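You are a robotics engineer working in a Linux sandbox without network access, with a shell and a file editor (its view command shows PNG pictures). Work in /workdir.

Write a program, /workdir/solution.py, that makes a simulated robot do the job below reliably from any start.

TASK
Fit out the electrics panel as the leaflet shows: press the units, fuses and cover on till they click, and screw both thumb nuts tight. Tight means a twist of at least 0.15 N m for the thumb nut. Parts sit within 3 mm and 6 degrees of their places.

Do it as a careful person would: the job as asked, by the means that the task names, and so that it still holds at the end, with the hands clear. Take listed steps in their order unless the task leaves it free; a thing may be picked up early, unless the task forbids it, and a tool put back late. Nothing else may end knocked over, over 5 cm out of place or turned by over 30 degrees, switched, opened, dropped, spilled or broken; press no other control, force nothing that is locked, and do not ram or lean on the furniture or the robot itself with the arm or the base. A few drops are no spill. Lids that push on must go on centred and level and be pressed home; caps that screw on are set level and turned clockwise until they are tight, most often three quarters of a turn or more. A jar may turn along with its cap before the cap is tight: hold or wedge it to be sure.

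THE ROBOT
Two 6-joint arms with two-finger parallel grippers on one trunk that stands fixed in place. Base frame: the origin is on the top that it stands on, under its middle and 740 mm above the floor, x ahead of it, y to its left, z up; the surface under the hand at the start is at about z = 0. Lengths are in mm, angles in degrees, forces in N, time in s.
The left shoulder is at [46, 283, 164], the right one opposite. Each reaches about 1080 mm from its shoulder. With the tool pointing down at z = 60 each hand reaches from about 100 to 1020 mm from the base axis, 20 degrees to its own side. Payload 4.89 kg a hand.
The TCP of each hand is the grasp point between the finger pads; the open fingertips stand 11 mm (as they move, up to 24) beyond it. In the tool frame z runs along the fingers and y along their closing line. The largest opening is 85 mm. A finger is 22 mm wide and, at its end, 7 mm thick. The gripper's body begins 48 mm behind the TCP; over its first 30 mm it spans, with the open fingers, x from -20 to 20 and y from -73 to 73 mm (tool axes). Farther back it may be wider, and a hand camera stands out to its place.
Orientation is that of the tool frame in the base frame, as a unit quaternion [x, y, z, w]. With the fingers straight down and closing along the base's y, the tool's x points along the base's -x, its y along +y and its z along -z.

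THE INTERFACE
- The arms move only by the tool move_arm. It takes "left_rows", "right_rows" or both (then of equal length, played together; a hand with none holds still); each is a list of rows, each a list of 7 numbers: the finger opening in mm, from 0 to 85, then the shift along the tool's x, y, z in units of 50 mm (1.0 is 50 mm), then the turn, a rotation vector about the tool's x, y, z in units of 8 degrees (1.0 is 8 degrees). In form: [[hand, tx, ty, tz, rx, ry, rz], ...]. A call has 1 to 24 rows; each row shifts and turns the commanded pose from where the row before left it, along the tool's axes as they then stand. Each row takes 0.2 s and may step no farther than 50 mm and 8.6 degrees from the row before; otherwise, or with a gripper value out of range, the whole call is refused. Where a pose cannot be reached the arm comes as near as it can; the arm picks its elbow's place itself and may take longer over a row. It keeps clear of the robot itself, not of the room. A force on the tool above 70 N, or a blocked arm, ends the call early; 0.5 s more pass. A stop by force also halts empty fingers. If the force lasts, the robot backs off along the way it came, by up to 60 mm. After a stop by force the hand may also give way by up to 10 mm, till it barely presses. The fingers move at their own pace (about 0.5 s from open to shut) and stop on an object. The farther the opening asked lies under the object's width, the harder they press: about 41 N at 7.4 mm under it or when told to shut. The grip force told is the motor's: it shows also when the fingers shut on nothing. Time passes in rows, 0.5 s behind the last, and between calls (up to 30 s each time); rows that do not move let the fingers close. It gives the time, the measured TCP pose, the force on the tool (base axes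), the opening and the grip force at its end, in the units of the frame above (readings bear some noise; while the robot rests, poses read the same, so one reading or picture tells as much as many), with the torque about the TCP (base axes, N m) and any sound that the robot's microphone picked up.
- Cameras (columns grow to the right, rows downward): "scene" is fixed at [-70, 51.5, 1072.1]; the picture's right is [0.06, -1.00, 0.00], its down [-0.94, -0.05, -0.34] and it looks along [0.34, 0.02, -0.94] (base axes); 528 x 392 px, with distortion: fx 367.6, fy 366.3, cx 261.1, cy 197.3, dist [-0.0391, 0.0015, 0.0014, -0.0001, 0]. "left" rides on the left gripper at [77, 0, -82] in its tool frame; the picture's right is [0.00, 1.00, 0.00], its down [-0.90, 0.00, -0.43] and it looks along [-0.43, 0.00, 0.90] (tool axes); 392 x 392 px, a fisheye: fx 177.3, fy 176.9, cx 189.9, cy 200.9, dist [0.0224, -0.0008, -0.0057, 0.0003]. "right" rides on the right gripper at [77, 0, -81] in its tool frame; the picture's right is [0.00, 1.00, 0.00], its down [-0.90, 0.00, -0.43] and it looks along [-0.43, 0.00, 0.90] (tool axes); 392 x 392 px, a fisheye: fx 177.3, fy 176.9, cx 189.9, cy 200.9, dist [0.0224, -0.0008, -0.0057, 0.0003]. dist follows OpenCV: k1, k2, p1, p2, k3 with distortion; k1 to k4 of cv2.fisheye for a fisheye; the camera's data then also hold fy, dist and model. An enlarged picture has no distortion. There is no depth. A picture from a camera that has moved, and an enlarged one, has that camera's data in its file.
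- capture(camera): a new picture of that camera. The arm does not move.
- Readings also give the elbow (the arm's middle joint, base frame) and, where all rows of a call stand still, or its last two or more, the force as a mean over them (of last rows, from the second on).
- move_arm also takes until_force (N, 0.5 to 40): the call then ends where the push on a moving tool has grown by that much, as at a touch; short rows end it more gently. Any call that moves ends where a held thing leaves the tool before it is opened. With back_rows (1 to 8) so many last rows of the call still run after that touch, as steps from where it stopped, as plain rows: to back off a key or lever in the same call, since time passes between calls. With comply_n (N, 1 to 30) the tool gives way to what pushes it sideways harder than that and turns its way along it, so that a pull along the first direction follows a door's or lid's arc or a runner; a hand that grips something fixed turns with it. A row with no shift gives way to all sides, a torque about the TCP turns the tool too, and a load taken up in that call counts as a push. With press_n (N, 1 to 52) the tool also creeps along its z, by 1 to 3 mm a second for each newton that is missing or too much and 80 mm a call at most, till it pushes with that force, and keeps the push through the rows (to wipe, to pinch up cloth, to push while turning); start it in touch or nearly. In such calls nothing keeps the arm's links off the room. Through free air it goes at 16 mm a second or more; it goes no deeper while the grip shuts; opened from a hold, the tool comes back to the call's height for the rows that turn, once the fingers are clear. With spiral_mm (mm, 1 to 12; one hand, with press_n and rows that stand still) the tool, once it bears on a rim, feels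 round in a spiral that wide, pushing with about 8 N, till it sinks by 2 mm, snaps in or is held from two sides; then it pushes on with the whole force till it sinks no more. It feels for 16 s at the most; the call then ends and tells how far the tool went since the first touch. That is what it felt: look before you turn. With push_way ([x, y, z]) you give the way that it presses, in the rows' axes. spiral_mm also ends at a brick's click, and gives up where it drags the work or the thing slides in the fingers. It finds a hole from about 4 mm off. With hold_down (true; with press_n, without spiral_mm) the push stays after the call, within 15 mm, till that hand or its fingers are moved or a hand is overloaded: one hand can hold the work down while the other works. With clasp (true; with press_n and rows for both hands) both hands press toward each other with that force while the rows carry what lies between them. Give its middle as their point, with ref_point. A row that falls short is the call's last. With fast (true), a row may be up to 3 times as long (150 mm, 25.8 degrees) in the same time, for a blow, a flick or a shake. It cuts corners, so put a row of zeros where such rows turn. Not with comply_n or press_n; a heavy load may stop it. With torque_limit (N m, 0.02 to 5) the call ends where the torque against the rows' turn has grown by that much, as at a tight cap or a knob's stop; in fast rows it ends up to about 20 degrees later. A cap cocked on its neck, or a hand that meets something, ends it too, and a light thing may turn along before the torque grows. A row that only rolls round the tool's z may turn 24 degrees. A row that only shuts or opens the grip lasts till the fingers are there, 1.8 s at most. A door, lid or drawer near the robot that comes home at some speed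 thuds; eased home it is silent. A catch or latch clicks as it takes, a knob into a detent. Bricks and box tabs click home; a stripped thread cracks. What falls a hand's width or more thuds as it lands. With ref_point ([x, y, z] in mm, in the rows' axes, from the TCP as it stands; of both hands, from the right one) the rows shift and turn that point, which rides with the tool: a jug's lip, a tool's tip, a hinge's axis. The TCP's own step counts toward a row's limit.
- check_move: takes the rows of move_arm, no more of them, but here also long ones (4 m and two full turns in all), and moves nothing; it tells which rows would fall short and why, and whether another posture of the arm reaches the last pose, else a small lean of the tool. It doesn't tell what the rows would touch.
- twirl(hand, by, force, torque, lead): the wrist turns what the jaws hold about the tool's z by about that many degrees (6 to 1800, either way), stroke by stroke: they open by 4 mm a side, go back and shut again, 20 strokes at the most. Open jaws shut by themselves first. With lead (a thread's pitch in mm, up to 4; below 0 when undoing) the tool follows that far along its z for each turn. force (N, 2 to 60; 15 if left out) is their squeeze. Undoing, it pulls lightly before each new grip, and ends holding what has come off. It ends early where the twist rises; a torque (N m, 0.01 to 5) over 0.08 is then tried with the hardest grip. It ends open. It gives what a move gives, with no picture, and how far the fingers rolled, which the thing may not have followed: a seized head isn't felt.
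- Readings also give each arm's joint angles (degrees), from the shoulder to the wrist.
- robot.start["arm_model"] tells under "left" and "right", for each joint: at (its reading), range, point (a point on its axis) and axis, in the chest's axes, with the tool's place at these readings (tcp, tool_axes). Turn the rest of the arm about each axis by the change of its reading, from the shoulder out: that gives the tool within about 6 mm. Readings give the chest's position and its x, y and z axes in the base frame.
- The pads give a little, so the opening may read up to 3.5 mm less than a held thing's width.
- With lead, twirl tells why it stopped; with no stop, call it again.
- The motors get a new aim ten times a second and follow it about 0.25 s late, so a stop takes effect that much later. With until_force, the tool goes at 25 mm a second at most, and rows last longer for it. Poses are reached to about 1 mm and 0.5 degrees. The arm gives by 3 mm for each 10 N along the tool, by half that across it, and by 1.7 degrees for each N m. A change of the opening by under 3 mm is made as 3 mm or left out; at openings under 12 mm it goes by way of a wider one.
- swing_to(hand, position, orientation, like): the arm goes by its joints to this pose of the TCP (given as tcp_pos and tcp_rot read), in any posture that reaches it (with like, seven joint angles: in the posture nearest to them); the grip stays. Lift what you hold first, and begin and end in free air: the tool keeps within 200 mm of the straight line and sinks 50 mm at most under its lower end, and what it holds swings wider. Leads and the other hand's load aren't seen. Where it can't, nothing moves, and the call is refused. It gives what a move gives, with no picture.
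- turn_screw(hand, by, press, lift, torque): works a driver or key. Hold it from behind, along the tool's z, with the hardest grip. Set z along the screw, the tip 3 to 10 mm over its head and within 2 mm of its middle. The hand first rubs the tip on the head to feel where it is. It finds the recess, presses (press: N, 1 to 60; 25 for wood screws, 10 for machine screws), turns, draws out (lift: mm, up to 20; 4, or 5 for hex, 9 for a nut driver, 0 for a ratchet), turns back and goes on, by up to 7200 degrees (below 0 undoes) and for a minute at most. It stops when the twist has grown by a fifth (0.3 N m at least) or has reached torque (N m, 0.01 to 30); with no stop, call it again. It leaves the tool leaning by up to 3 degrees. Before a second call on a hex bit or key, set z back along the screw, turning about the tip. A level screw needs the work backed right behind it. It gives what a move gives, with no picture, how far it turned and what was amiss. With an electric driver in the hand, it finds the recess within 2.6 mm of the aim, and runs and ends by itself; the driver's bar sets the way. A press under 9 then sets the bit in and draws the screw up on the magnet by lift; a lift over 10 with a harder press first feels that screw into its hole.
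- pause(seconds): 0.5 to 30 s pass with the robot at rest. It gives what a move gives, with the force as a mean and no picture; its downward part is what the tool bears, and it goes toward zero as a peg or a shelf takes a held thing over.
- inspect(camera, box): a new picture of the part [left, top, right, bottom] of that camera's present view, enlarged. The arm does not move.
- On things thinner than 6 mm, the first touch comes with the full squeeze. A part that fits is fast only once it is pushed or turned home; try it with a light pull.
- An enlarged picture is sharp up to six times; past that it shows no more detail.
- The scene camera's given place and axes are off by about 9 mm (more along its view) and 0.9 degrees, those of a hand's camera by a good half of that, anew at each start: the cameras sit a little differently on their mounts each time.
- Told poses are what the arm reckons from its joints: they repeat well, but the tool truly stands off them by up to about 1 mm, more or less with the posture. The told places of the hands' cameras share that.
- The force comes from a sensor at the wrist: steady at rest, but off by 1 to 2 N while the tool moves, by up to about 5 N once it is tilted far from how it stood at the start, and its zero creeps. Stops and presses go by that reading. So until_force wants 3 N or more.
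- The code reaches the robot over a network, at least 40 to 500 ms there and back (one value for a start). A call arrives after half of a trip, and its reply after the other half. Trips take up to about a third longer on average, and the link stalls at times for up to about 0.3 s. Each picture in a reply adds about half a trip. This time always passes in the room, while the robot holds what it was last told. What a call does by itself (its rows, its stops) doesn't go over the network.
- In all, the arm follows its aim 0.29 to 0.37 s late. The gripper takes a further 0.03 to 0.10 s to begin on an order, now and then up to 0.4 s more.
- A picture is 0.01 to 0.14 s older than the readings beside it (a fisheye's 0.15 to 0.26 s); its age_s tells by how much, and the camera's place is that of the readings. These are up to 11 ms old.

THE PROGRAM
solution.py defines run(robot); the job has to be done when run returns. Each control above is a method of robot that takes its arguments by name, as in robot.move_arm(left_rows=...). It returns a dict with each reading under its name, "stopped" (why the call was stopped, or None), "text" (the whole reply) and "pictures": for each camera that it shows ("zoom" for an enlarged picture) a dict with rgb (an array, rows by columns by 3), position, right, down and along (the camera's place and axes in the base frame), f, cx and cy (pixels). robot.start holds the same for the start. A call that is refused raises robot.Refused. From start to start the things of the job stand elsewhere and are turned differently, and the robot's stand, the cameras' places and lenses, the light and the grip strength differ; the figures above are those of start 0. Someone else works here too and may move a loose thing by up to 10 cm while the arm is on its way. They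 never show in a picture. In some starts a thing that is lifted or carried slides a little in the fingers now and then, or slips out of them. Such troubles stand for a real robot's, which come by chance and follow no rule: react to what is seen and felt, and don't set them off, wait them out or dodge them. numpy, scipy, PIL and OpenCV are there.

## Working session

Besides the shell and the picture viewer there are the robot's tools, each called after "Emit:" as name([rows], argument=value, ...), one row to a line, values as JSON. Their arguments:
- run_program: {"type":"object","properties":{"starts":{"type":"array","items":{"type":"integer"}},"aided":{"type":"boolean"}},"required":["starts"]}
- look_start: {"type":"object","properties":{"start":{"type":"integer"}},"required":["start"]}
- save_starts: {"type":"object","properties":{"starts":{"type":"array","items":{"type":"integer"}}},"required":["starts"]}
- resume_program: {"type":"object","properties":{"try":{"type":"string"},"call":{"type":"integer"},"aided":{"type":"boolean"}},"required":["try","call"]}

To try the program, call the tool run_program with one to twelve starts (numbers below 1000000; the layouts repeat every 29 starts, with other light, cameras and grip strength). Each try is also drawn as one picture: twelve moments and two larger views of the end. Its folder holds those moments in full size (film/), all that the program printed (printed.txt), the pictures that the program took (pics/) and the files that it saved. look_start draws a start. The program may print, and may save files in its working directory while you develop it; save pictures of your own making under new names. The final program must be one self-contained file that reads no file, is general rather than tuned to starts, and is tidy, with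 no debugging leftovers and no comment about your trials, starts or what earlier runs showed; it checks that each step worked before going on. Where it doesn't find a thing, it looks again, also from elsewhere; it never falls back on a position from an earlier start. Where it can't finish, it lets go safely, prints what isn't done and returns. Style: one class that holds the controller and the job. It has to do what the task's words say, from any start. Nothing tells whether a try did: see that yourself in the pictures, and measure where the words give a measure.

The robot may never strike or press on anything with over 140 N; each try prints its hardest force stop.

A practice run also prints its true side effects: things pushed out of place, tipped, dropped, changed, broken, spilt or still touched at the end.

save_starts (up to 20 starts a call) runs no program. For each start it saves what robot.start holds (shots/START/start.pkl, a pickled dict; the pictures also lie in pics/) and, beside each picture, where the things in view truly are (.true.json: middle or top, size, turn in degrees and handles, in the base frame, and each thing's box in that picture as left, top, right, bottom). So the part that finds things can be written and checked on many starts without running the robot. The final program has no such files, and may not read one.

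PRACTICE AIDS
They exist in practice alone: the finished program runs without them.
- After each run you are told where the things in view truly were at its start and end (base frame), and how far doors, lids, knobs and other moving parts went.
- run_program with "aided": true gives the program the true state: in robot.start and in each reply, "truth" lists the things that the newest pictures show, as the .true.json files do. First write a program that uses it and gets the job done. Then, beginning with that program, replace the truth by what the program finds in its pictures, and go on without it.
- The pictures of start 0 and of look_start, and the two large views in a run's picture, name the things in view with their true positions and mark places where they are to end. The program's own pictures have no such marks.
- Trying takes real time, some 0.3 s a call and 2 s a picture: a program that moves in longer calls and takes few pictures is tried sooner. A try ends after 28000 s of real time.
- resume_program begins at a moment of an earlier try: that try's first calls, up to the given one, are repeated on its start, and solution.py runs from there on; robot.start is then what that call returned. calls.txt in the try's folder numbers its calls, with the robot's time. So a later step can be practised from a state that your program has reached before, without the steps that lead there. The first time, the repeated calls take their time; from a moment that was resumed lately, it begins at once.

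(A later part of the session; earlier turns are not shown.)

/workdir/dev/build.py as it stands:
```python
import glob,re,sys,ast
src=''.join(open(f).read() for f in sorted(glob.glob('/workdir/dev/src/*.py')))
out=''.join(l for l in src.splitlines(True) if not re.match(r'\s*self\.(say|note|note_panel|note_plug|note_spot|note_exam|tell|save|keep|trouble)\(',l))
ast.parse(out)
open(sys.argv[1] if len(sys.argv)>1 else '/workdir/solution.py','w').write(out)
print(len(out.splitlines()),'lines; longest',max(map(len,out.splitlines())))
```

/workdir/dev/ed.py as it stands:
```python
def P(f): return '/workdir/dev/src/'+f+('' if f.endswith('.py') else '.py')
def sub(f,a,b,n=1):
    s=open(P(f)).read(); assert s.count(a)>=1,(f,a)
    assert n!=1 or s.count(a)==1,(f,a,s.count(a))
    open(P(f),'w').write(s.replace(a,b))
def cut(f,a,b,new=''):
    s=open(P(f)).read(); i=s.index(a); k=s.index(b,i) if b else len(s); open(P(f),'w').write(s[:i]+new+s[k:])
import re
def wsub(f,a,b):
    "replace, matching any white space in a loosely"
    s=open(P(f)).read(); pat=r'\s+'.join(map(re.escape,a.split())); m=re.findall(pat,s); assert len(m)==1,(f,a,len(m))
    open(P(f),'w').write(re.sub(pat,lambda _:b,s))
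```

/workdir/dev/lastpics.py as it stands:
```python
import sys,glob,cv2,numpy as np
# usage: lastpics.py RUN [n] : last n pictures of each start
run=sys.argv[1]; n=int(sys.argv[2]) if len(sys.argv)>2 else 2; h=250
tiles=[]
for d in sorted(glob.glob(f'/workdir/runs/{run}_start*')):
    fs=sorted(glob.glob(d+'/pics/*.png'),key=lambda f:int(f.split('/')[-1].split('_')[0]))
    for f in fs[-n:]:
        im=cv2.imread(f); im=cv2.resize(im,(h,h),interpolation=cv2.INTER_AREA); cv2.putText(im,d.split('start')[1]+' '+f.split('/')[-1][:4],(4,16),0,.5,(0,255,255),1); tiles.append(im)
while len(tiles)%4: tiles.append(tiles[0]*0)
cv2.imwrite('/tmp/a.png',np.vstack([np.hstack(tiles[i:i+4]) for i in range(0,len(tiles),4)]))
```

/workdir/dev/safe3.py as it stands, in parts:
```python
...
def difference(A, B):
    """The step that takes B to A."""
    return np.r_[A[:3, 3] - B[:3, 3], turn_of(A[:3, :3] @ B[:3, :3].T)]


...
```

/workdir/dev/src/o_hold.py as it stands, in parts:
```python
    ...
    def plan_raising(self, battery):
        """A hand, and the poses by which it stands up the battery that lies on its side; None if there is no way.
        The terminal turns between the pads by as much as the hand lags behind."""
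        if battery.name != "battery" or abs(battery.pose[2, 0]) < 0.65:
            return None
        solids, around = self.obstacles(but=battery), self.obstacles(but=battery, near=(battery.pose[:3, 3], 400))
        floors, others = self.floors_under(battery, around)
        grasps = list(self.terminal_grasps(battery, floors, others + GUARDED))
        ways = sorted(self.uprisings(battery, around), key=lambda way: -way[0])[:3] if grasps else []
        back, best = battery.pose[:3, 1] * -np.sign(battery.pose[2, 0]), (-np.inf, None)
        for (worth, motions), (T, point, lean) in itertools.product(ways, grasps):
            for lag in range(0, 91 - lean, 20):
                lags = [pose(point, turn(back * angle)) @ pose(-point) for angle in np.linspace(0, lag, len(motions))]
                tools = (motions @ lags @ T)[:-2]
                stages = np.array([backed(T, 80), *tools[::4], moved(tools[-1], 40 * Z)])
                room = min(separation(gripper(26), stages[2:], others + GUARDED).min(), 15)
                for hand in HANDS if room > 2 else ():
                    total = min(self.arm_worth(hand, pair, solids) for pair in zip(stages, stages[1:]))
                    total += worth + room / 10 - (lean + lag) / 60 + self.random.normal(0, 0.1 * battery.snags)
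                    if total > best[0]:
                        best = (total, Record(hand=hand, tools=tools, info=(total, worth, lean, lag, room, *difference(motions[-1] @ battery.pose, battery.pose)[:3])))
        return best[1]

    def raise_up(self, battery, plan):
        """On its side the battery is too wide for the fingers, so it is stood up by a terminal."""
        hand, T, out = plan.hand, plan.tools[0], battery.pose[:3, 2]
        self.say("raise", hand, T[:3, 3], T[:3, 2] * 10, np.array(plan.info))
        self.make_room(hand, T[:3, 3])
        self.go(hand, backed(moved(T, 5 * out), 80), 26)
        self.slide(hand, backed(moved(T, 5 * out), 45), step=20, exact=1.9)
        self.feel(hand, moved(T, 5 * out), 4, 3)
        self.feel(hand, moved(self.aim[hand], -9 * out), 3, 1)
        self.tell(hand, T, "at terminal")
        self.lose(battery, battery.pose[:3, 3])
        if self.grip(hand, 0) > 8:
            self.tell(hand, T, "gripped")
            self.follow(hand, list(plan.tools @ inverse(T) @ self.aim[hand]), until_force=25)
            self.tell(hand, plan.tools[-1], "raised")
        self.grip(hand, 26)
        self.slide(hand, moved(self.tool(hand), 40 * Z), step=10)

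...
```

```bash
cd /workdir/dev; python - <<'EOF'
from ed import *
sub("o_hold.py", ", info=(total, worth, lean, lag, room, *difference(motions[-1] @ battery.pose, battery.pose)[:3])))", "))")
sub("o_hold.py", ", T[:3, 2] * 10, np.array(plan.info))", ", T[:3, 2] * 10)")
EOF
sed -n 246,346p src/o_hold.py; python build.py; python lint.py /workdir/solution.py | grep -v "undefined top"; wc -l /workdir/solution.py; awk 'length>120' /workdir/solution.py | wc -l
```

```text
    def take(self, part, plan, over, outside):
        """Goes from outside to just over the part, corrects the aim by a picture, grasps the part and lifts it out."""
        hand = plan.hand
        self.say("plan", hand, plan.direct, round(plan.worth, 2), plan.hold.width, plan.grasp[:3, 3], over[:3, 2] * 10, round(plan.guard))
        self.slide(hand, over, step=25, exact=1.9)
        view = self.look(hand, part.pose[:3, 3], 1.1 * part.radius + 10)
        view.screens += self.screens(part, part.pose[:3, 3])
        found, borne = self.refit(part.shape, part.pose, view, 1.4, (2, 2, 0.1, 0.2, 0.2, 1))
        self.note('pre', part, view, found, borne)
        if borne < 0.35 or np.linalg.norm(difference(found, part.pose)[:3]) > 4:
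            self.slide(hand, outside, step=25)
            raise RuntimeError("it is no longer where it was")
        T = found @ plan.grasp
        self.slide(hand, backed(T, np.linalg.norm((over - part.pose @ plan.grasp)[:3, 3]) - 18), exact=1.9)
        part.pose = found
        try:
            self.close_on(hand, part, plan.hold, T, plan.opening, 3.0 if plan.above < 2.5 else 0.0)
            part.picks, part.passes, part.snags = part.picks + 1, 0, 0
            self.slide(hand, moved(self.aim[hand], 12 * Z), step=6)
        finally:
            self.slide(hand, moved(outside, 12 * Z), step=20)
        self.measure_held(part)

    def spot_worth(self, part, point, solids):
        """How well a part could be picked up from the spot: more for room round it, and away from the arms' bases."""
        walls = [s for s in solids if s.corners[..., 2].max() > point[2] + 1]
        bases = np.linalg.norm(point[:2] - ARM_BASE[:2] * [[1, 1], [1, -1]], axis=1).min()
        room = np.clip(gaps(point + 3 * Z, walls) - part.radius + 10, 1, 80)
        return 1.5 * np.log(room) + min(bases, 330) / 100 + min(bases, 210) / 15

    def stances(self, part, solids):
        """Poses at which the shut fingertips rest on the part, flat or by an edge; roomy and upright ones first."""
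        body, shut, count = placed(part.shape.solids, part.pose), gripper(0), 3000
        leans = self.random.choice([0, 0, 14, -14, 24, -24, 33, -33, 40, -40], count)
        under, astray = self.random.uniform(-6, 6, (count, 2)), self.random.uniform(-1, 1, (count, 2)) * part.radius / 3
        tools = np.array([pointing_down((0, 0, 0), self.random.uniform(0, 360)) @ pose(rotation=turn(X * lean))
                          for lean in leans])
        tips = np.c_[under[:, 0], np.where(leans, -6.6 * np.sign(tools[:, 2, 1]), under[:, 1]),
                     np.full(count, tip_reach(0))]
        targets = body[0].corners.mean((0, 1)) + np.c_[astray, np.zeros(count)]
        tools[:, :3, 3] = targets - np.einsum("nij,nj->ni", tools[:, :3, :3], tips)
        for _ in range(5):
            tools[:, 2, 3] -= separation(shut[:2], tools, body).clip(None, 0)
        room = np.minimum(separation(shut, tools, GUARDED) - 1, separation(shut, tools, solids) - 1.5)
        worth = (room.clip(None, 8) / 8 - np.abs(leans) / 30 - np.abs(under[:, 0]) / 10
                 - np.linalg.norm(astray, axis=1) / 4)
        return np.array([tools[i] for i in np.argsort(-worth) if room[i] > 0][:120])

    def slides(self, part, start, around):
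        """Free ways for the part to slide and turn on its ground, as series of motions; those to roomy spots first."""
        centre, floors, options = start[:3, 3], self.floors(around)[0], []
        bearings = np.arange(0, 360, 20) + self.random.uniform(0, 20)
        along_board = turn_of(self.panel["left"])[2] + np.add.outer([0, 90, 180, 270], [-3, 0, 3]).ravel()
        short = itertools.product(bearings, (9, 20, 36, 60, 95), (0, 22, -22, 45, -45, 68, -68, 90))
        long = itertools.product(along_board, (150, 200, 250, 330), [0])
        distances = [gaps(centre, [s]) - part.radius for s in around]
        for bearing, length, angle in itertools.chain(short, long):
            shift = length * turn(Z * bearing) @ X
            shares = np.linspace(0, 1, max(length // 6, abs(angle) // 4) + 2)
            motions = np.array([pose(centre + share * shift, turn(Z * share * angle)) @ pose(-centre)
                                for share in shares])
            close = [s for s, distance in zip(around, distances) if distance < length + 5]
            room = separation(part.shape.solids, pose(Z * max(1, part.radius / 25)) @ motions @ start, close)
            grounds = heights(centre + shares[2:, None] * shift, floors)
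            free = room.min() > min(room[0] - 0.5, 0) and room[-1] > 0
            if free and np.ptp(grounds) < 1 and self.in_work_area((centre + shift)[None])[0]:
                worth = self.spot_worth(part, np.r_[(centre + shift)[:2], grounds[-1]], around)
                options.append((worth - length / 100 - abs(angle) / 90 + self.random.normal(0, 0.5), motions))
        return [motions for _, motions in sorted(options, key=lambda option: -option[0])]

    def plan_drag(self, part):
        """A hand, its pose on the part, and motions that take the part to, or toward, where it can be picked up."""
        centre, solids, shut = part.pose[:3, 3], self.obstacles(but=part), gripper(0)
        around = sum(self.floors_under(part, self.obstacles(but=part, near=(centre, 450))), [])
        slides, stances = self.slides(part, part.pose, around), self.stances(part, around)
        ends = [motions[-1] @ part.pose for motions in slides]
        farthest = sorted(ends, key=lambda T: -np.linalg.norm(T[:3, 3] - centre))[:4]
        onward = (motions[-1] @ T for T in farthest for motions in self.slides(part, T, around)[:25])
        freed = (T for T in itertools.chain(ends[:200], onward) if self.would_free(part, part, T))
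        goals = list(itertools.islice(freed, 6))
        left = [min((np.linalg.norm(difference(goal, T) * [1, 1, 1, 0.4, 0.4, 0.4]) for goal in goals), default=0)
                for T in ends]
        for motions in (slides[i] for i in np.argsort(np.round(left), kind="stable") if len(stances)):
            fit = stances
            for motion in motions[::-2]:
                fit = fit[(separation(shut, motion @ fit, GUARDED) > 1)
                          & (separation(shut, motion @ fit, around) > 1.5)]
            for T, hand in itertools.product(fit[:12], self.hands_for(centre)):
                over = np.array([backed(moved(motion @ T, 12 * Z), back) for motion in motions[[0, -1]]
                                 for back in (0, 25, 50, 100)])
                if (self.arm_worth(hand, [*over[1::2], T, *(motions[::-2] @ T)], solids) > -np.inf
                        and separation(shut, over, GUARDED + around).min() > 1):
                    return Record(hand=hand, tool=T, motions=motions)
        raise RuntimeError("no way was found to grasp it")

    def drag(self, part, plan):
        """Presses lightly on the part with the shut fingertips and draws it along."""
        hand, T, start = plan.hand, plan.tool, part.pose
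        self.say("drag", hand, T[:3, 3], T[:3, 2] * 10, difference(plan.motions[-1] @ start, start))
        self.make_room(hand, T[:3, 3])
2398 lines; longest 120
unused top []
unknown self. set()
2398 /workdir/solution.py
0
```

```bash
cd /workdir/dev; cat src/m_move.py; cat stub.py; cat build.py
```

```text
class PanelFitter:
    """Fits out the electrics panel. A step that fails raises RuntimeError and is tried again."""

    def __init__(self, robot):
        self.robot = robot
        self.reading = robot.start
        self.random = np.random.default_rng(0)
        self.aim = {hand: self.tool(hand) for hand in HANDS}
        self.jaws = {hand: 85.0 for hand in HANDS}
        self.held = {hand: None for hand in HANDS}
        self.lens = {hand: robot.start["pictures"][hand] for hand in HANDS}
        self.told_mount = {hand: inverse(self.tool(hand)) @ camera_pose(self.lens[hand]) for hand in HANDS}
        self.mount = dict(self.told_mount)
        self.fixtures = {"room": placed(ROOM, pose((310, -150, 0))) + STAND, "unseen": UNSEEN}
        self.cast, self.panel = {}, {}
        self.parts = new_parts()
        self.first_views, self.clicked = [], False

    # ------------------------------------------------------------------------
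    # Readings and plain moves
    # ------------------------------------------------------------------------

    def tool(self, hand):
        return pose(self.reading[hand + "_tcp_pos"], Rotation.from_quat(self.reading[hand + "_tcp_rot"]).as_matrix())

    def joints(self, hand):
        return np.delete(np.array(self.reading[hand + "_joint angles"], float), 2)

    def opening(self, hand):
        return self.reading[hand + "_opening"]

    def force(self, hand):
        return np.array(self.reading.get(hand + "_mean force") or self.reading[hand + "_contact_force"], float)

    def call(self, control, **arguments):
        try:
            self.reading = getattr(self.robot, control)(**arguments)
        except self.robot.Refused as refusal:
            raise RuntimeError(f"{control} was refused: {refusal}") from refusal
        self.clicked |= any(sound in str(self.reading.get("heard")) for sound in ("snap", "click"))
        return self.reading

    def take_aim(self, hand):
        """After a call that ended by feel, the aim is where the tool would spring to without its load."""
        T = self.tool(hand)
        self.aim[hand] = moved(T, -T[:3, :3] @ (self.force(hand) @ T[:3, :3] * [0.15, 0.15, 0.3]))

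    def follow(self, hand, poses, **options):
        """Plays the poses as rows. Returns why that stopped, or None."""
        for first in range(0, len(poses), 24):
            some = poses[first:first + 24]
            steps = [inverse(A) @ B for A, B in zip([self.aim[hand]] + some, some)]
            rows = [np.r_[self.jaws[hand], step[:3, 3] / 50, turn_of(step) / 8].tolist() for step in steps]
            stopped = self.call("move_arm", **{hand + "_rows": rows}, **options)["stopped"]
            self.aim[hand] = some[-1]
            if stopped or "press_n" in options:
                self.take_aim(hand)
            if stopped:
                return stopped
        return None

    def line(self, A, B, step=48.0):
        change = difference(B, A)
        count = int(max(np.linalg.norm(change[:3]) / step, np.linalg.norm(change[3:]) / min(8.0, step / 3))) + 1
        return [nudged(A, change * (i + 1) / count) for i in range(count)]

    def travel(self, hand, poses, exact):
        """Moves through free air. If it has to be exact, what is left over at the end is made up for."""
        goal = poses[-1]
        for _ in range(3):
            stopped = self.follow(hand, poses + [goal] * (exact < 2))
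            if stopped:
                raise RuntimeError(f"the {hand} hand was stopped: {stopped}")
            miss = difference(goal, self.tool(hand))
            if max(np.linalg.norm(miss[:3]), np.linalg.norm(miss[3:])) <= exact:
                return
            self.aim[hand] = self.tool(hand)
            poses = self.line(self.aim[hand], goal)
        if np.linalg.norm(miss[:3]) > exact + 4:
            raise RuntimeError(f"the {hand} hand falls short")

    def slide(self, hand, T, step=48.0, exact=4.0):
        self.travel(hand, self.line(self.aim[hand], T, step), exact)

    def rest(self, hand, rows=2):
        self.follow(hand, [self.aim[hand]] * rows)

    def grip(self, hand, opening):
        self.jaws[hand] = float(np.clip(opening, 0, 85))
        self.rest(hand, 1)
        return self.opening(hand)

    def feel(self, hand, T, force=4.0, step=2.0):
        """Goes toward T till it touches something. Tells whether it did."""
        return self.follow(hand, self.line(self.aim[hand], T, step), until_force=force) is not None

    # ------------------------------------------------------------------------
    # Keeping clear of things
    # ------------------------------------------------------------------------

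    def obstacles(self, but=None, near=None):
        """The solids of all that is known, or of what is near (a point, a distance)."""
        solids = sum(self.fixtures.values(), []) + self.solids_of(part for part in self.parts if part is not but)
        return [s for s in solids if near is None or gaps(near[0], [s]) < near[1]]

    def solids_of(self, parts):
        """The solids of those parts that are known to lie somewhere."""
        return [s for part in parts if part.pose is not None and not part.hand
                for s in placed(part.shape.solids, part.pose)]

    def screens(self, part, point):
        """What may hide the part's edges near the point. Floors are taken a little lower, as it may rest on them."""
        floors, others = self.floors(self.obstacles(but=part, near=(point, 200)))
        return placed(floors, pose(-2 * Z)) + others

    def load_balls(self, hand):
        balls, part = hand_balls(self.opening(hand)), self.held[hand]
        if part:
            balls = np.vstack([balls, np.c_[apply(part.in_hand, part.balls[:, :3]), part.balls[:, 3]]])
        return balls

    def room(self, hand, joints, balls, solids, other=None):
        """For rows of joint angles: the least gap from the arm and the balls on its tool to the solids,
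        to itself and to the other arm."""
        middles, radii = arm_balls(hand, joints, balls)
        least = (gaps(middles[:, FIXED_BALLS:], solids) - radii[FIXED_BALLS:]).min(1)
        pairs = [(slice(WRIST_BALLS, None), middles[:, :TRUNK_BALLS], radii[:TRUNK_BALLS])]
        if other is not None:
            pairs.append((slice(None), *arm_balls(OTHER[hand], other, self.load_balls(OTHER[hand]))))
        for mine, theirs, their_radii in pairs:
            apart = np.linalg.norm(middles[:, mine, None] - theirs[:, None], axis=-1)
            least = np.minimum(least, (apart - radii[mine, None] - their_radii).min((1, 2)))
        return least

    def route(self, hand, goal):
        """Joint angles along a clear way to the goal that keeps above all loose things; None if none is found."""
        ends = np.array([self.joints(hand), goal])
        around = self.load_balls(hand), self.obstacles(), self.joints(OTHER[hand])
        rooms, tools = self.room(hand, ends, *around), arm_links(hand, ends)[0]

        def clear(joints, wanted):
            places = arm_links(hand, joints)[0][:, :3, 3]
            away = places[:, None] - tools[:, :3, 3]
            margin = (rooms - 2 + np.linalg.norm(away, axis=2) * wanted / 180).min(1).clip(None, wanted)
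            high = (places[:, 2] > TRAVEL_HEIGHT - 15) | (np.linalg.norm(away[..., :2], axis=2).min(1) < 15)
            steady = wrist_reach(joints) > min(LEAST_REACH, wrist_reach(ends[0])) - 5
            return high & steady & (self.room(hand, joints, *around) >= margin)

        def leg(a, b):
            return np.linspace(a, b, int(np.abs((b - a) * JOINT_SWING).max() / 12) + 2)

        raised = [solve_arm(hand, moved(T, Z * (height - T[2, 3])))
                  for T in tools for height in (TRAVEL_HEIGHT, 190, 250, 330, 450) if height > T[2, 3]]
        upright = [np.r_[bearing, STOWED[1:]] for bearing in (*ends[:, 0], RESTING[0])]
        known = np.array([*ends, *(q for q in raised if q is not None), *upright, RESTING])
        for count, wanted in ((0, 20), (200, 20), (300, 10)):
            shares = self.random.uniform(-0.3, 1.3, (count, 1)).clip(0, 1)
            detours = self.random.normal(0, 35, (count, 6)) * self.random.random((count, 1))
            extra = ends[0] + shares * (ends[1] - ends[0]) + detours
            nodes = np.vstack([known, extra.clip(*JOINT_RANGE.T)])
            nodes = np.vstack([ends, nodes[2:][clear(nodes, wanted)[2:]]])
            lengths = np.linalg.norm((nodes[:, None] - nodes) * JOINT_SWING, axis=2) + 40
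            checked = set()
            while len(checked) < 400:
                before = dijkstra(lengths, indices=1, return_predecessors=True)[1]
                path = [0]
                while path[-1] not in (1, -9999):
                    path.append(before[path[-1]])
                if path[-1] != 1:
                    break
                for a, b in set(zip(path, path[1:])) - checked:
                    checked.add((a, b))
                    way = leg(nodes[a], nodes[b])
                    if not all(clear(some, wanted).all() for some in (way[len(way) // 8 // 2::len(way) // 8 + 1], way)):
                        lengths[a, b] = lengths[b, a] = np.inf
                if np.isfinite(lengths[path[:-1], path[1:]]).all():
                    return np.vstack([leg(nodes[a], nodes[b]) for a, b in zip(path, path[1:])])
        return None

    def go(self, hand, T, opening=None, exact=4.0):
        """Takes the tool to T by a clear way. The fingers narrow before it, or widen after it."""
        if opening is not None and opening < self.jaws[hand]:
            self.grip(hand, opening)
        goal = solve_arm(hand, T)
        way = None if goal is None else self.route(hand, goal)
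        if way is None:
            raise RuntimeError(f"there is no clear way for the {hand} hand")
        poses, last = [], self.aim[hand]
        tools = list(arm_links(hand, way)[0][:-1]) + [T]
        for here, ahead in zip(tools, tools[1:]):
            if len(self.line(last, ahead)) > 1:
                poses += self.line(last, here)
                last = here
        self.travel(hand, poses + self.line(last, T), exact)
        if opening not in (None, self.jaws[hand]):
            self.grip(hand, opening)

    def park(self, hand, joints=RESTING):
        if np.abs(self.joints(hand) - joints).max() > 3:
            self.go(hand, arm_links(hand, joints)[0][0])

    def make_room(self, hand, point):
        """Takes the other arm out of the way of work at the point."""
        other = OTHER[hand]
        if np.linalg.norm(point[:2] - ARM_BASE[:2] * [1, SIDE[other]]) < 380:
            self.park(other, STOWED)
        elif self.joints(other)[0] < 100:
            self.park(other)

    # ------------------------------------------------------------------------
    # Pictures
    # ------------------------------------------------------------------------

    def look(self, hand, point, radius):
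        """An enlarged picture, from where the hand is, of a ball round the point."""
        window = fisheye_window(self.lens[hand], apply(inverse(self.tool(hand) @ self.mount[hand]), point), radius)
        picture = self.robot.inspect(camera=hand, box=window)["pictures"]["zoom"]
        tool = camera_pose(picture) @ inverse(self.told_mount[hand])
        return Record(rgb=picture["rgb"], f=picture["f"], centre=np.array([picture["cx"], picture["cy"]]),
                      hand=hand, tool=tool, camera=tool @ self.mount[hand], ball=(point, radius), tones={}, fresh=None,
                      screens=placed(gripper(self.opening(hand))[:-1], tool),
                      arms=self.arms_in_view(hand, self.joints(hand)))

    def arms_in_view(self, hand, joints):
        own = arm_balls(hand, joints, NO_BALLS)
        other = arm_balls(OTHER[hand], self.joints(OTHER[hand]), hand_balls(self.opening(OTHER[hand])))
        return np.vstack([own[0][0, :TRUNK_BALLS], other[0][0]]), np.r_[own[1][:TRUNK_BALLS], other[1]]

    def camera_at(self, hand, position, yaw):
        """The pose, fingers down, that puts the hand's camera at the position."""
        T = pointing_down((0, 0, 0), yaw)
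        return moved(T, position - (T @ self.mount[hand])[:3, 3])
import sys; sys.path.insert(0,'/workdir/dev')
from dev0 import *
def run(robot):
    try: make(robot).do_job()
    except SystemExit as e: print(e)
import glob,re,sys,ast
src=''.join(open(f).read() for f in sorted(glob.glob('/workdir/dev/src/*.py')))
out=''.join(l for l in src.splitlines(True) if not re.match(r'\s*self\.(say|note|note_panel|note_plug|note_spot|note_exam|tell|save|keep|trouble)\(',l))
ast.parse(out)
open(sys.argv[1] if len(sys.argv)>1 else '/workdir/solution.py','w').write(out)
print(len(out.splitlines()),'lines; longest',max(map(len,out.splitlines())))
```

Emit:
run_program(starts=[307,308,309,310,311,312,313])

```text
start 307: the program ran to its end; ended at 1997 s after 782 calls; force stops 0; side effects: none; picture: runs/073_start307/film.png
truly, at the start (base frame, mm): bike battery middle [414.0, 229.0, 58.0], turned 83.0 degrees; battery clamp bar middle [348.0, 217.0, 26.0], turned -90.0 degrees; thumb nut middle [263.0, 146.0, 19.0], turned -146.0 degrees; thumb nut middle [230.0, -19.0, 19.0], turned -92.0 degrees; red blade fuse middle [257.0, 228.0, 15.0], turned 26.0 degrees; blue blade fuse middle [167.0, 242.0, 3.0], turned 89.0 degrees; yellow blade fuse middle [210.0, -136.0, 15.0], turned -127.0 degrees; green blade fuse middle [192.0, 167.0, 15.0], turned -180.0 degrees; fuse cover middle [222.0, -247.0, 25.0], turned 8.0 degrees; ignition unit middle [399.0, -234.0, 24.0], turned 67.0 degrees; finned regulator middle [394.0, -380.0, 25.0], turned -113.0 degrees; starter relay middle [471.0, -296.0, 26.0], turned -128.0 degrees; flasher can middle [386.0, -502.0, 15.0], turned -139.0 degrees; electrics leaflet middle [625.0, -4.0, 133.0], turned -91.0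 degrees; electrics panel middle [363.0, -45.0, 76.0], turned -90.0 degrees; electrics board middle [343.0, -45.0, 11.0], turned -90.0 degrees
truly, at the end (base frame, mm): bike battery middle [414.0, 10.0, 77.0], turned -90.0 degrees; battery clamp bar middle [412.0, 10.0, 121.0], turned 90.0 degrees; thumb nut middle [413.0, -61.0, 132.0], turned -30.0 degrees; thumb nut middle [413.0, 81.0, 132.0], turned 170.0 degrees; red blade fuse middle [316.0, 63.0, 49.0], turned 90.0 degrees; blue blade fuse middle [315.0, 39.0, 49.0], turned -90.0 degrees; yellow blade fuse middle [315.0, 15.0, 49.0], turned -90.0 degrees; green blade fuse middle [315.0, -9.0, 49.0], turned 90.0 degrees; fuse cover middle [315.0, 27.0, 51.0], turned 90.0 degrees; ignition unit middle [421.0, -130.0, 61.0], turned 90.0 degrees; finned regulator middle [367.0, -130.0, 57.0], turned -90.0 degrees; starter relay middle [311.0, -85.0, 54.0], turned 90.0 degrees; flasher can middle [311.0, -150.0, 57.0], turned 88.0 degrees; blue work shirt middle [344.0, 477.0, 48.0], its own corners (two of the hem, then the upper outer ends) [[329.0, 570.0, 8.0], [364.0, 468.0, 6.0], [208.0, 547.0, 16.0], [398.0, 551.0, 5.0]], the middle of its top edge [318.0, 362.0, 9.0], 12% lying open; orange washing basket middle [322.0, 467.0, 43.0], turned -86.0 degrees
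The panel is fitted out.

start 308: the program ran to its end; ended at 1802 s after 790 calls; force stops 0; side effects: none; picture: runs/073_start308/film.png
truly, at the start (base frame, mm): bike battery middle [527.0, 260.0, 54.0], turned 142.0 degrees; battery clamp bar middle [348.0, 217.0, 26.0], turned -90.0 degrees; thumb nut middle [241.0, 338.0, 7.0], turned 133.0 degrees; thumb nut middle [131.0, 111.0, 7.0], turned 150.0 degrees; red blade fuse middle [232.0, 37.0, 15.0], turned 98.0 degrees; blue blade fuse middle [173.0, 4.0, 10.0], turned -107.0 degrees; yellow blade fuse middle [159.0, 367.0, 3.0], turned 137.0 degrees; green blade fuse middle [299.0, 131.0, 15.0], turned 59.0 degrees; fuse cover middle [233.0, -310.0, 25.0], turned -90.0 degrees; ignition unit middle [394.0, -264.0, 24.0], turned -89.0 degrees; finned regulator middle [399.0, -426.0, 22.0], turned 100.0 degrees; starter relay middle [488.0, -263.0, 26.0], turned -44.0 degrees; flasher can middle [315.0, -308.0, 27.0], turned 110.0 degrees; electrics leaflet middle [622.0, -44.0, 133.0], turned -89.0 degrees; blue work shirt middle [453.0, 469.0, 48.0], its own corners (two of the hem, then the upper outer ends) [[444.0, 563.0, 8.0], [472.0, 459.0, 6.0], [322.0, 547.0, 16.0], [512.0, 539.0, 5.0]], the middle of its top edge [421.0, 357.0, 8.0], 12% lying open; electrics panel middle [363.0, -45.0, 76.0], turned -90.0 degrees
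truly, at the end (base frame, mm): bike battery middle [413.0, 10.0, 77.0], turned -90.0 degrees; battery clamp bar middle [413.0, 11.0, 121.0], turned 90.0 degrees; thumb nut middle [413.0, -61.0, 132.0], turned 49.0 degrees; thumb nut middle [413.0, 81.0, 132.0], turned -44.0 degrees; red blade fuse middle [315.0, 63.0, 49.0], turned 90.0 degrees; blue blade fuse middle [315.0, 39.0, 49.0], turned 90.0 degrees; yellow blade fuse middle [315.0, 15.0, 49.0], turned -90.0 degrees; green blade fuse middle [315.0, -9.0, 49.0], turned -90.0 degrees; fuse cover middle [315.0, 27.0, 51.0], turned 90.0 degrees; ignition unit middle [421.0, -130.0, 61.0], turned -90.0 degrees; finned regulator middle [367.0, -130.0, 57.0], turned 90.0 degrees; starter relay middle [311.0, -85.0, 54.0], turned 0.0 degrees; flasher can middle [311.0, -150.0, 57.0], turned 90.0 degrees; blue work shirt middle [453.0, 469.0, 48.0], its own corners (two of the hem, then the upper outer ends) [[444.0, 563.0, 8.0], [472.0, 459.0, 6.0], [322.0, 547.0, 16.0], [512.0, 539.0, 5.0]], the middle of its top edge [421.0, 357.0, 8.0], 12% lying open; orange washing basket middle [430.0, 461.0, 43.0], turned -90.0 degrees
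thumb nut: it was not made out from close by
The panel is fitted out.

start 309: the program ran to its end; ended at 1872 s after 846 calls; force stops 0; side effects: none; picture: runs/073_start309/film.png
truly, at the start (base frame, mm): bike battery middle [521.0, 380.0, 54.0], turned 28.0 degrees; battery clamp bar middle [348.0, 317.0, 26.0], turned -90.0 degrees; thumb nut middle [229.0, 456.0, 7.0], turned -97.0 degrees; thumb nut middle [139.0, 185.0, 7.0], turned 25.0 degrees; red blade fuse middle [147.0, 59.0, 3.0], turned 69.0 degrees; blue blade fuse middle [188.0, 231.0, 15.0], turned -157.0 degrees; yellow blade fuse middle [123.0, 262.0, 3.0], turned -110.0 degrees; green blade fuse middle [151.0, 259.0, 3.0], turned 89.0 degrees; fuse cover middle [233.0, -210.0, 25.0], turned -90.0 degrees; ignition unit middle [404.0, -164.0, 29.0], turned 98.0 degrees; finned regulator middle [438.0, -265.0, 35.0], turned -90.0 degrees; starter relay middle [483.0, -189.0, 26.0], turned -123.0 degrees; flasher can middle [333.0, -419.0, 15.0], turned -86.0 degrees; electrics leaflet middle [618.0, 55.0, 133.0], turned -90.0 degrees; electrics panel middle [363.0, 55.0, 76.0], turned -90.0 degrees; blue work shirt middle [340.0, 599.0, 48.0], its own corners (two of the hem, then the upper outer ends) [[330.0, 693.0, 8.0], [359.0, 589.0, 6.0], [208.0, 676.0, 16.0], [398.0, 670.0, 5.0]], the middle of its top edge [309.0, 487.0, 8.0], 12% lying open
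truly, at the end (base frame, mm): bike battery middle [412.0, 109.0, 77.0], turned -90.0 degrees; battery clamp bar middle [413.0, 110.0, 121.0], turned -90.0 degrees; thumb nut middle [413.0, 181.0, 132.0], turned -111.0 degrees; thumb nut middle [413.0, 39.0, 132.0], turned 69.0 degrees; fuse cover middle [315.0, 127.0, 51.0], turned 89.0 degrees; ignition unit middle [421.0, -30.0, 61.0], turned -90.0 degrees; finned regulator middle [367.0, -30.0, 57.0], turned -90.0 degrees; starter relay middle [311.0, 15.0, 54.0], turned -90.0 degrees; flasher can middle [311.0, -50.0, 57.0], turned -90.0 degrees; blue work shirt middle [340.0, 599.0, 48.0], its own corners (two of the hem, then the upper outer ends) [[330.0, 693.0, 8.0], [359.0, 589.0, 6.0], [208.0, 676.0, 16.0], [398.0, 670.0, 5.0]], the middle of its top edge [309.0, 487.0, 8.0], 12% lying open; orange washing basket middle [317.0, 591.0, 43.0], turned -89.0 degrees
cover: it is no longer where it was
cover: it was not made out from close by
thumb nut: there is no clear way for the left hand
The panel is fitted out.

start 310: the program ran to its end; ended at 1962 s after 879 calls; force stops 1, the hardest at 70 N; side effects: none; picture: runs/073_start310/film.png
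truly, at the start (base frame, mm): bike battery middle [423.0, 237.0, 58.0], turned 56.0 degrees; battery clamp bar middle [348.0, 217.0, 26.0], turned -90.0 degrees; thumb nut middle [253.0, 138.0, 19.0], turned -43.0 degrees; thumb nut middle [219.0, -27.0, 19.0], turned -100.0 degrees; red blade fuse middle [128.0, 263.0, 3.0], turned 133.0 degrees; blue blade fuse middle [178.0, -45.0, 3.0], turned -71.0 degrees; yellow blade fuse middle [157.0, 298.0, 3.0], turned 95.0 degrees; green blade fuse middle [212.0, 97.0, 15.0], turned 162.0 degrees; fuse cover middle [124.0, -209.0, 13.0], turned 35.0 degrees; ignition unit middle [468.0, -316.0, 24.0], turned 75.0 degrees; finned regulator middle [394.0, -327.0, 25.0], turned -73.0 degrees; starter relay middle [388.0, -256.0, 26.0], turned 31.0 degrees; flasher can middle [342.0, -475.0, 15.0], turned -54.0 degrees; electrics leaflet middle [628.0, -74.0, 133.0], turned -89.0 degrees; electrics panel middle [363.0, -45.0, 76.0], turned -90.0 degrees; electrics board middle [343.0, -45.0, 11.0], turned -90.0 degrees
truly, at the end (base frame, mm): bike battery middle [412.0, 10.0, 77.0], turned -90.0 degrees; battery clamp bar middle [413.0, 10.0, 121.0], turned 90.0 degrees; thumb nut middle [413.0, -61.0, 132.0], turned -177.0 degrees; thumb nut middle [413.0, 81.0, 132.0], turned -93.0 degrees; red blade fuse middle [314.0, 63.0, 49.0], turned 90.0 degrees; blue blade fuse middle [315.0, 39.0, 49.0], turned -90.0 degrees; yellow blade fuse middle [315.0, 15.0, 49.0], turned -90.0 degrees; green blade fuse middle [315.0, -9.0, 49.0], turned -90.0 degrees; fuse cover middle [315.0, 27.0, 51.0], turned -90.0 degrees; ignition unit middle [421.0, -130.0, 61.0], turned -90.0 degrees; finned regulator middle [367.0,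 -130.0, 57.0], turned 90.0 degrees; starter relay middle [311.0, -85.0, 54.0], turned 0.0 degrees; flasher can middle [311.0, -150.0, 57.0], turned 90.0 degrees; blue work shirt middle [323.0, 489.0, 45.0], its own corners (two of the hem, then the upper outer ends) [[306.0, 584.0, 8.0], [344.0, 482.0, 6.0], [182.0, 553.0, 16.0], [380.0, 568.0, 5.0]], the middle of its top edge [300.0, 374.0, 7.0], 12% lying open; orange washing basket middle [307.0, 481.0, 43.0], turned -84.0 degrees
The panel is fitted out.

start 311: the program ran to its end; ended at 2547 s after 1038 calls; force stops 0; side effects: none; picture: runs/073_start311/film.png
truly, at the start (base frame, mm): bike battery middle [435.0, 350.0, 58.0], turned 73.0 degrees; battery clamp bar middle [348.0, 317.0, 26.0], turned -90.0 degrees; thumb nut middle [212.0, 114.0, 19.0], turned -177.0 degrees; thumb nut middle [186.0, 437.0, 12.0], turned -155.0 degrees; red blade fuse middle [148.0, 58.0, 3.0], turned 91.0 degrees; blue blade fuse middle [265.0, 340.0, 15.0], turned -109.0 degrees; yellow blade fuse middle [96.0, 208.0, 3.0], turned 159.0 degrees; green blade fuse middle [255.0, 250.0, 15.0], turned 96.0 degrees; fuse cover middle [175.0, -120.0, 22.0], turned 55.0 degrees; ignition unit middle [455.0, -115.0, 29.0], turned -1.0 degrees; finned regulator middle [378.0, -240.0, 25.0], turned 22.0 degrees; starter relay middle [486.0, -196.0, 26.0], turned -54.0 degrees; flasher can middle [554.0, -298.0, 15.0], turned 144.0 degrees; electrics leaflet middle [620.0, 54.0, 133.0], turned -87.0 degrees; blue work shirt middle [298.0, 602.0, 46.0], its own corners (two of the hem, then the upper outer ends) [[288.0, 699.0, 8.0], [318.0, 594.0, 6.0], [165.0, 679.0, 16.0], [358.0, 676.0, 5.0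]], the middle of its top edge [266.0, 490.0, 8.0], 12% lying open; orange washing basket middle [278.0, 597.0, 43.0], turned -89.0 degrees
truly, at the end (base frame, mm): bike battery middle [413.0, 110.0, 77.0], turned -90.0 degrees; battery clamp bar middle [413.0, 109.0, 121.0], turned -90.0 degrees; thumb nut middle [413.0, 181.0, 132.0], turned 85.0 degrees; thumb nut middle [413.0, 39.0, 132.0], turned 176.0 degrees; blue blade fuse middle [315.0, 139.0, 49.0], turned -90.0 degrees; green blade fuse middle [315.0, 91.0, 49.0], turned -90.0 degrees; fuse cover middle [315.0, 127.0, 51.0], turned 90.0 degrees; ignition unit middle [421.0, -30.0, 61.0], turned -90.0 degrees; finned regulator middle [367.0, -30.0, 57.0], turned 90.0 degrees; starter relay middle [311.0, 15.0, 54.0], turned -90.0 degrees; flasher can middle [311.0, -50.0, 57.0], turned 90.0 degrees; blue work shirt middle [298.0, 602.0, 46.0], its own corners (two of the hem, then the upper outer ends) [[288.0, 699.0, 8.0], [318.0, 594.0, 6.0], [165.0, 679.0, 16.0], [358.0, 676.0, 5.0]], the middle of its top edge [266.0, 490.0, 8.0], 12% lying open; orange washing basket middle [278.0, 597.0, 43.0], turned -89.0 degrees
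thumb nut: it was not made out from close by
thumb nut: it was not made out from close by
thumb nut: it was not made out from close by
The panel is fitted out.

start 312: the program ran to its end; ended at 1689 s after 783 calls; force stops 0; side effects: none; picture: runs/073_start312/film.png
truly, at the start (base frame, mm): bike battery middle [428.0, 175.0, 58.0], turned -122.0 degrees; battery clamp bar middle [348.0, 217.0, 26.0], turned -90.0 degrees; thumb nut middle [207.0, 71.0, 19.0], turned 121.0 degrees; thumb nut middle [253.0, 224.0, 19.0], turned -44.0 degrees; red blade fuse middle [197.0, -67.0, 15.0], turned -127.0 degrees; blue blade fuse middle [106.0, 221.0, 3.0], turned 152.0 degrees; yellow blade fuse middle [155.0, 265.0, 3.0], turned 64.0 degrees; green blade fuse middle [205.0, -22.0, 15.0], turned -8.0 degrees; fuse cover middle [200.0, -238.0, 25.0], turned -177.0 degrees; ignition unit middle [450.0, -320.0, 24.0], turned -175.0 degrees; finned regulator middle [422.0, -434.0, 20.0], turned 140.0 degrees; starter relay middle [369.0, -225.0, 26.0], turned 41.0 degrees; flasher can middle [480.0, -455.0, 15.0], turned -76.0 degrees; electrics leaflet middle [616.0, -26.0, 133.0], turned -89.0 degrees; blue work shirt middle [340.0, 460.0, 44.0], its own corners (two of the hem, then the upper outer ends) [[346.0, 551.0, 6.0], [358.0, 448.0, 6.0], [222.0, 547.0, 17.0], [418.0, 526.0, 5.0]], the middle of its top edge [302.0, 345.0, 8.0], 12% lying open; orange washing basket middle [348.0, 441.0, 43.0], turned -90.0 degrees
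truly, at the end (base frame, mm): bike battery middle [413.0, 9.0, 77.0], turned -90.0 degrees; battery clamp bar middle [413.0, 9.0, 121.0], turned -90.0 degrees; thumb nut middle [413.0, 81.0, 132.0], turned -69.0 degrees; thumb nut middle [413.0, -61.0, 132.0], turned -43.0 degrees; fuse cover middle [315.0, 27.0, 51.0], turned -90.0 degrees; ignition unit middle [421.0, -130.0, 61.0], turned -90.0 degrees; finned regulator middle [367.0, -130.0, 57.0], turned -90.0 degrees; starter relay middle [311.0, -85.0, 54.0], turned 180.0 degrees; flasher can middle [311.0, -150.0, 57.0], turned -90.0 degrees; blue work shirt middle [340.0, 460.0, 44.0], its own corners (two of the hem, then the upper outer ends) [[346.0, 551.0, 6.0], [358.0, 448.0, 6.0], [222.0, 547.0, 17.0], [418.0, 526.0, 5.0]], the middle of its top edge [302.0, 345.0, 8.0], 12% lying open; orange washing basket middle [348.0, 441.0, 43.0], turned -90.0 degrees
The panel is fitted out.

start 313: the program ran to its end; ended at 1834 s after 837 calls; force stops 0; side effects: none; picture: runs/073_start313/film.png
truly, at the start (base frame, mm): bike battery middle [456.0, 150.0, 58.0], turned -163.0 degrees; battery clamp bar middle [348.0, 117.0, 26.0], turned -90.0 degrees; thumb nut middle [155.0, 243.0, 7.0], turned 10.0 degrees; thumb nut middle [158.0, 100.0, 7.0], turned -37.0 degrees; red blade fuse middle [200.0, -80.0, 15.0], turned -121.0 degrees; blue blade fuse middle [170.0, 151.0, 3.0], turned -179.0 degrees; yellow blade fuse middle [206.0, -159.0, 15.0], turned -38.0 degrees; green blade fuse middle [107.0, -54.0, 3.0], turned -159.0 degrees; fuse cover middle [226.0, -354.0, 25.0], turned 3.0 degrees; ignition unit middle [485.0, -369.0, 24.0], turned 69.0 degrees; finned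 regulator middle [338.0, -525.0, 22.0], turned -34.0 degrees; starter relay middle [377.0, -339.0, 26.0], turned 18.0 degrees; flasher can middle [349.0, -431.0, 28.0], turned 90.0 degrees; electrics leaflet middle [634.0, -137.0, 133.0], turned -89.0 degrees; electrics panel middle [363.0, -145.0, 76.0], turned -90.0 degrees; electrics board middle [343.0, -145.0, 11.0], turned -90.0 degrees
truly, at the end (base frame, mm): bike battery middle [413.0, -91.0, 77.0], turned -90.0 degrees; battery clamp bar middle [413.0, -89.0, 121.0], turned -90.0 degrees; thumb nut middle [413.0, -161.0, 132.0], turned 53.0 degrees; thumb nut middle [413.0, -19.0, 132.0], turned -11.0 degrees; red blade fuse middle [315.0, -37.0, 49.0], turned -90.0 degrees; blue blade fuse middle [315.0, -61.0, 49.0], turned -90.0 degrees; yellow blade fuse middle [315.0, -85.0, 49.0], turned -90.0 degrees; fuse cover middle [315.0, -73.0, 51.0], turned -90.0 degrees; ignition unit middle [421.0, -230.0, 61.0], turned 90.0 degrees; finned regulator middle [367.0, -230.0, 57.0], turned 90.0 degrees; starter relay middle [311.0, -185.0, 54.0], turned -90.0 degrees; flasher can middle [311.0, -250.0, 57.0], turned -90.0 degrees; blue work shirt middle [436.0, 386.0, 48.0], its own corners (two of the hem, then the upper outer ends) [[426.0, 480.0, 8.0], [455.0, 376.0, 6.0], [304.0, 463.0, 16.0], [495.0, 456.0, 5.0]], the middle of its top edge [405.0, 274.0, 8.0], 12% lying open; orange washing basket middle [413.0, 377.0, 43.0], turned -89.0 degrees
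flasher: it did not go in
The panel is fitted out.
```

```bash
cd /workdir; ls runs/073_start310; grep -n -i "force" runs/073_start310/calls.txt | grep -v "until_force" | head; grep -n -i "stop" runs/073_start310/calls.txt | head -20; tail -5 runs/073_start310/calls.txt | cut -c1-300
```

```text
calls.txt
film
film.png
pics
printed.txt
solution.py
875 1953.7 s move_arm
876 1954.9 s move_arm
877 1955.0 s inspect
878 1960.9 s move_arm
879 1961.8 s move_arm
```

View /workdir/runs/073_start310/film.png

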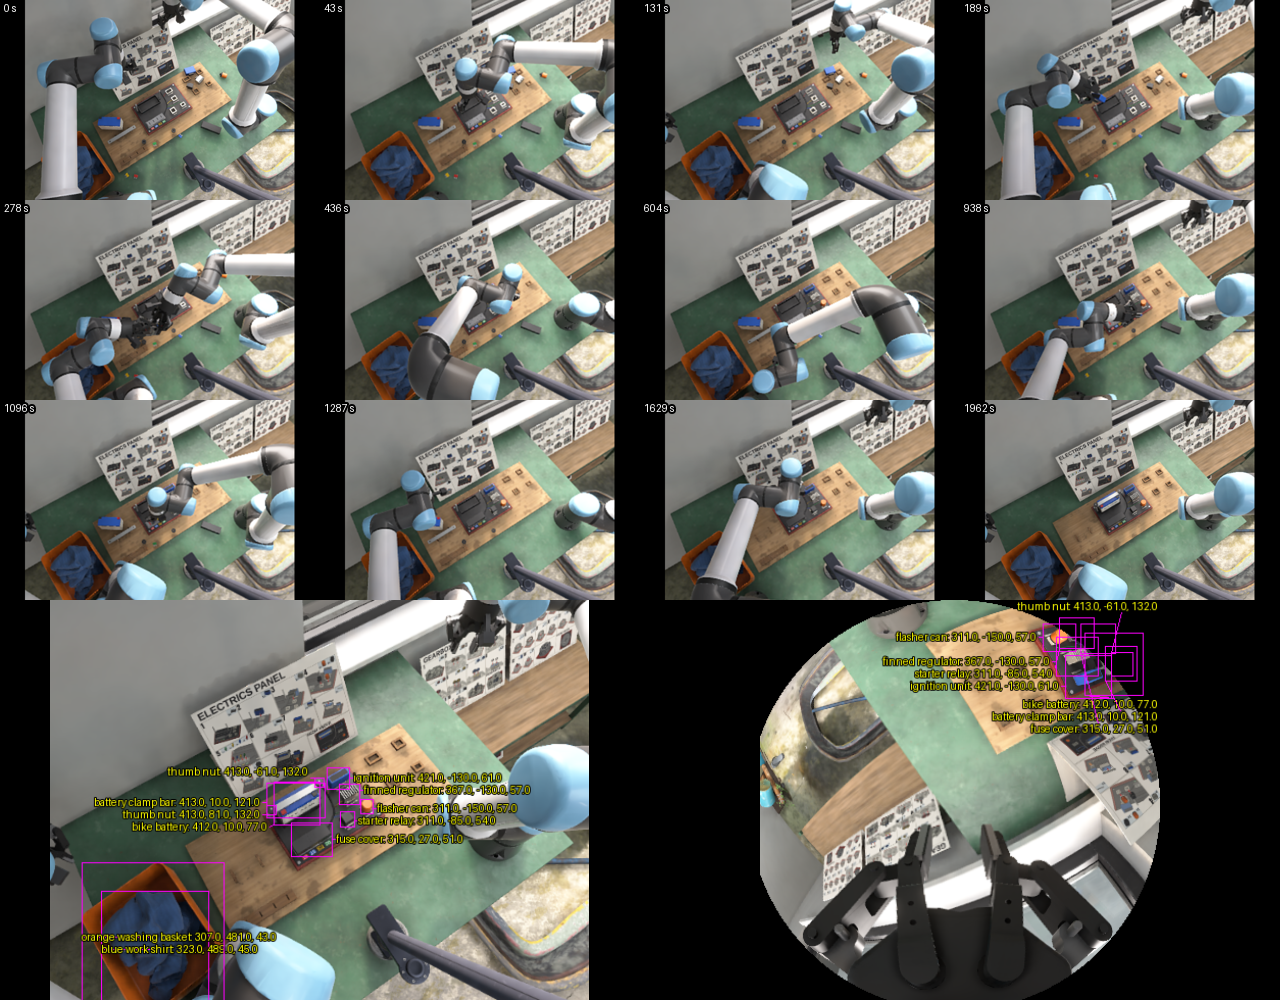

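```bash
cd /workdir; awk '{ $1="";$2="";$3=""; print }' runs/073_start310/calls.txt | sort | uniq -c | sort -rn | head -20; cat runs/073_start310/printed.txt; ls runs/073_start310/pics | wc -l; ls runs/073_start310/pics | head -5; python dev/lastpics.py 073 2
```

```text
    659    move_arm
    196    inspect
     17    check_move
      7    twirl
The panel is fitted out.
398
000_left.json
000_left.png
000_right.json
000_right.png
000_scene.json
```

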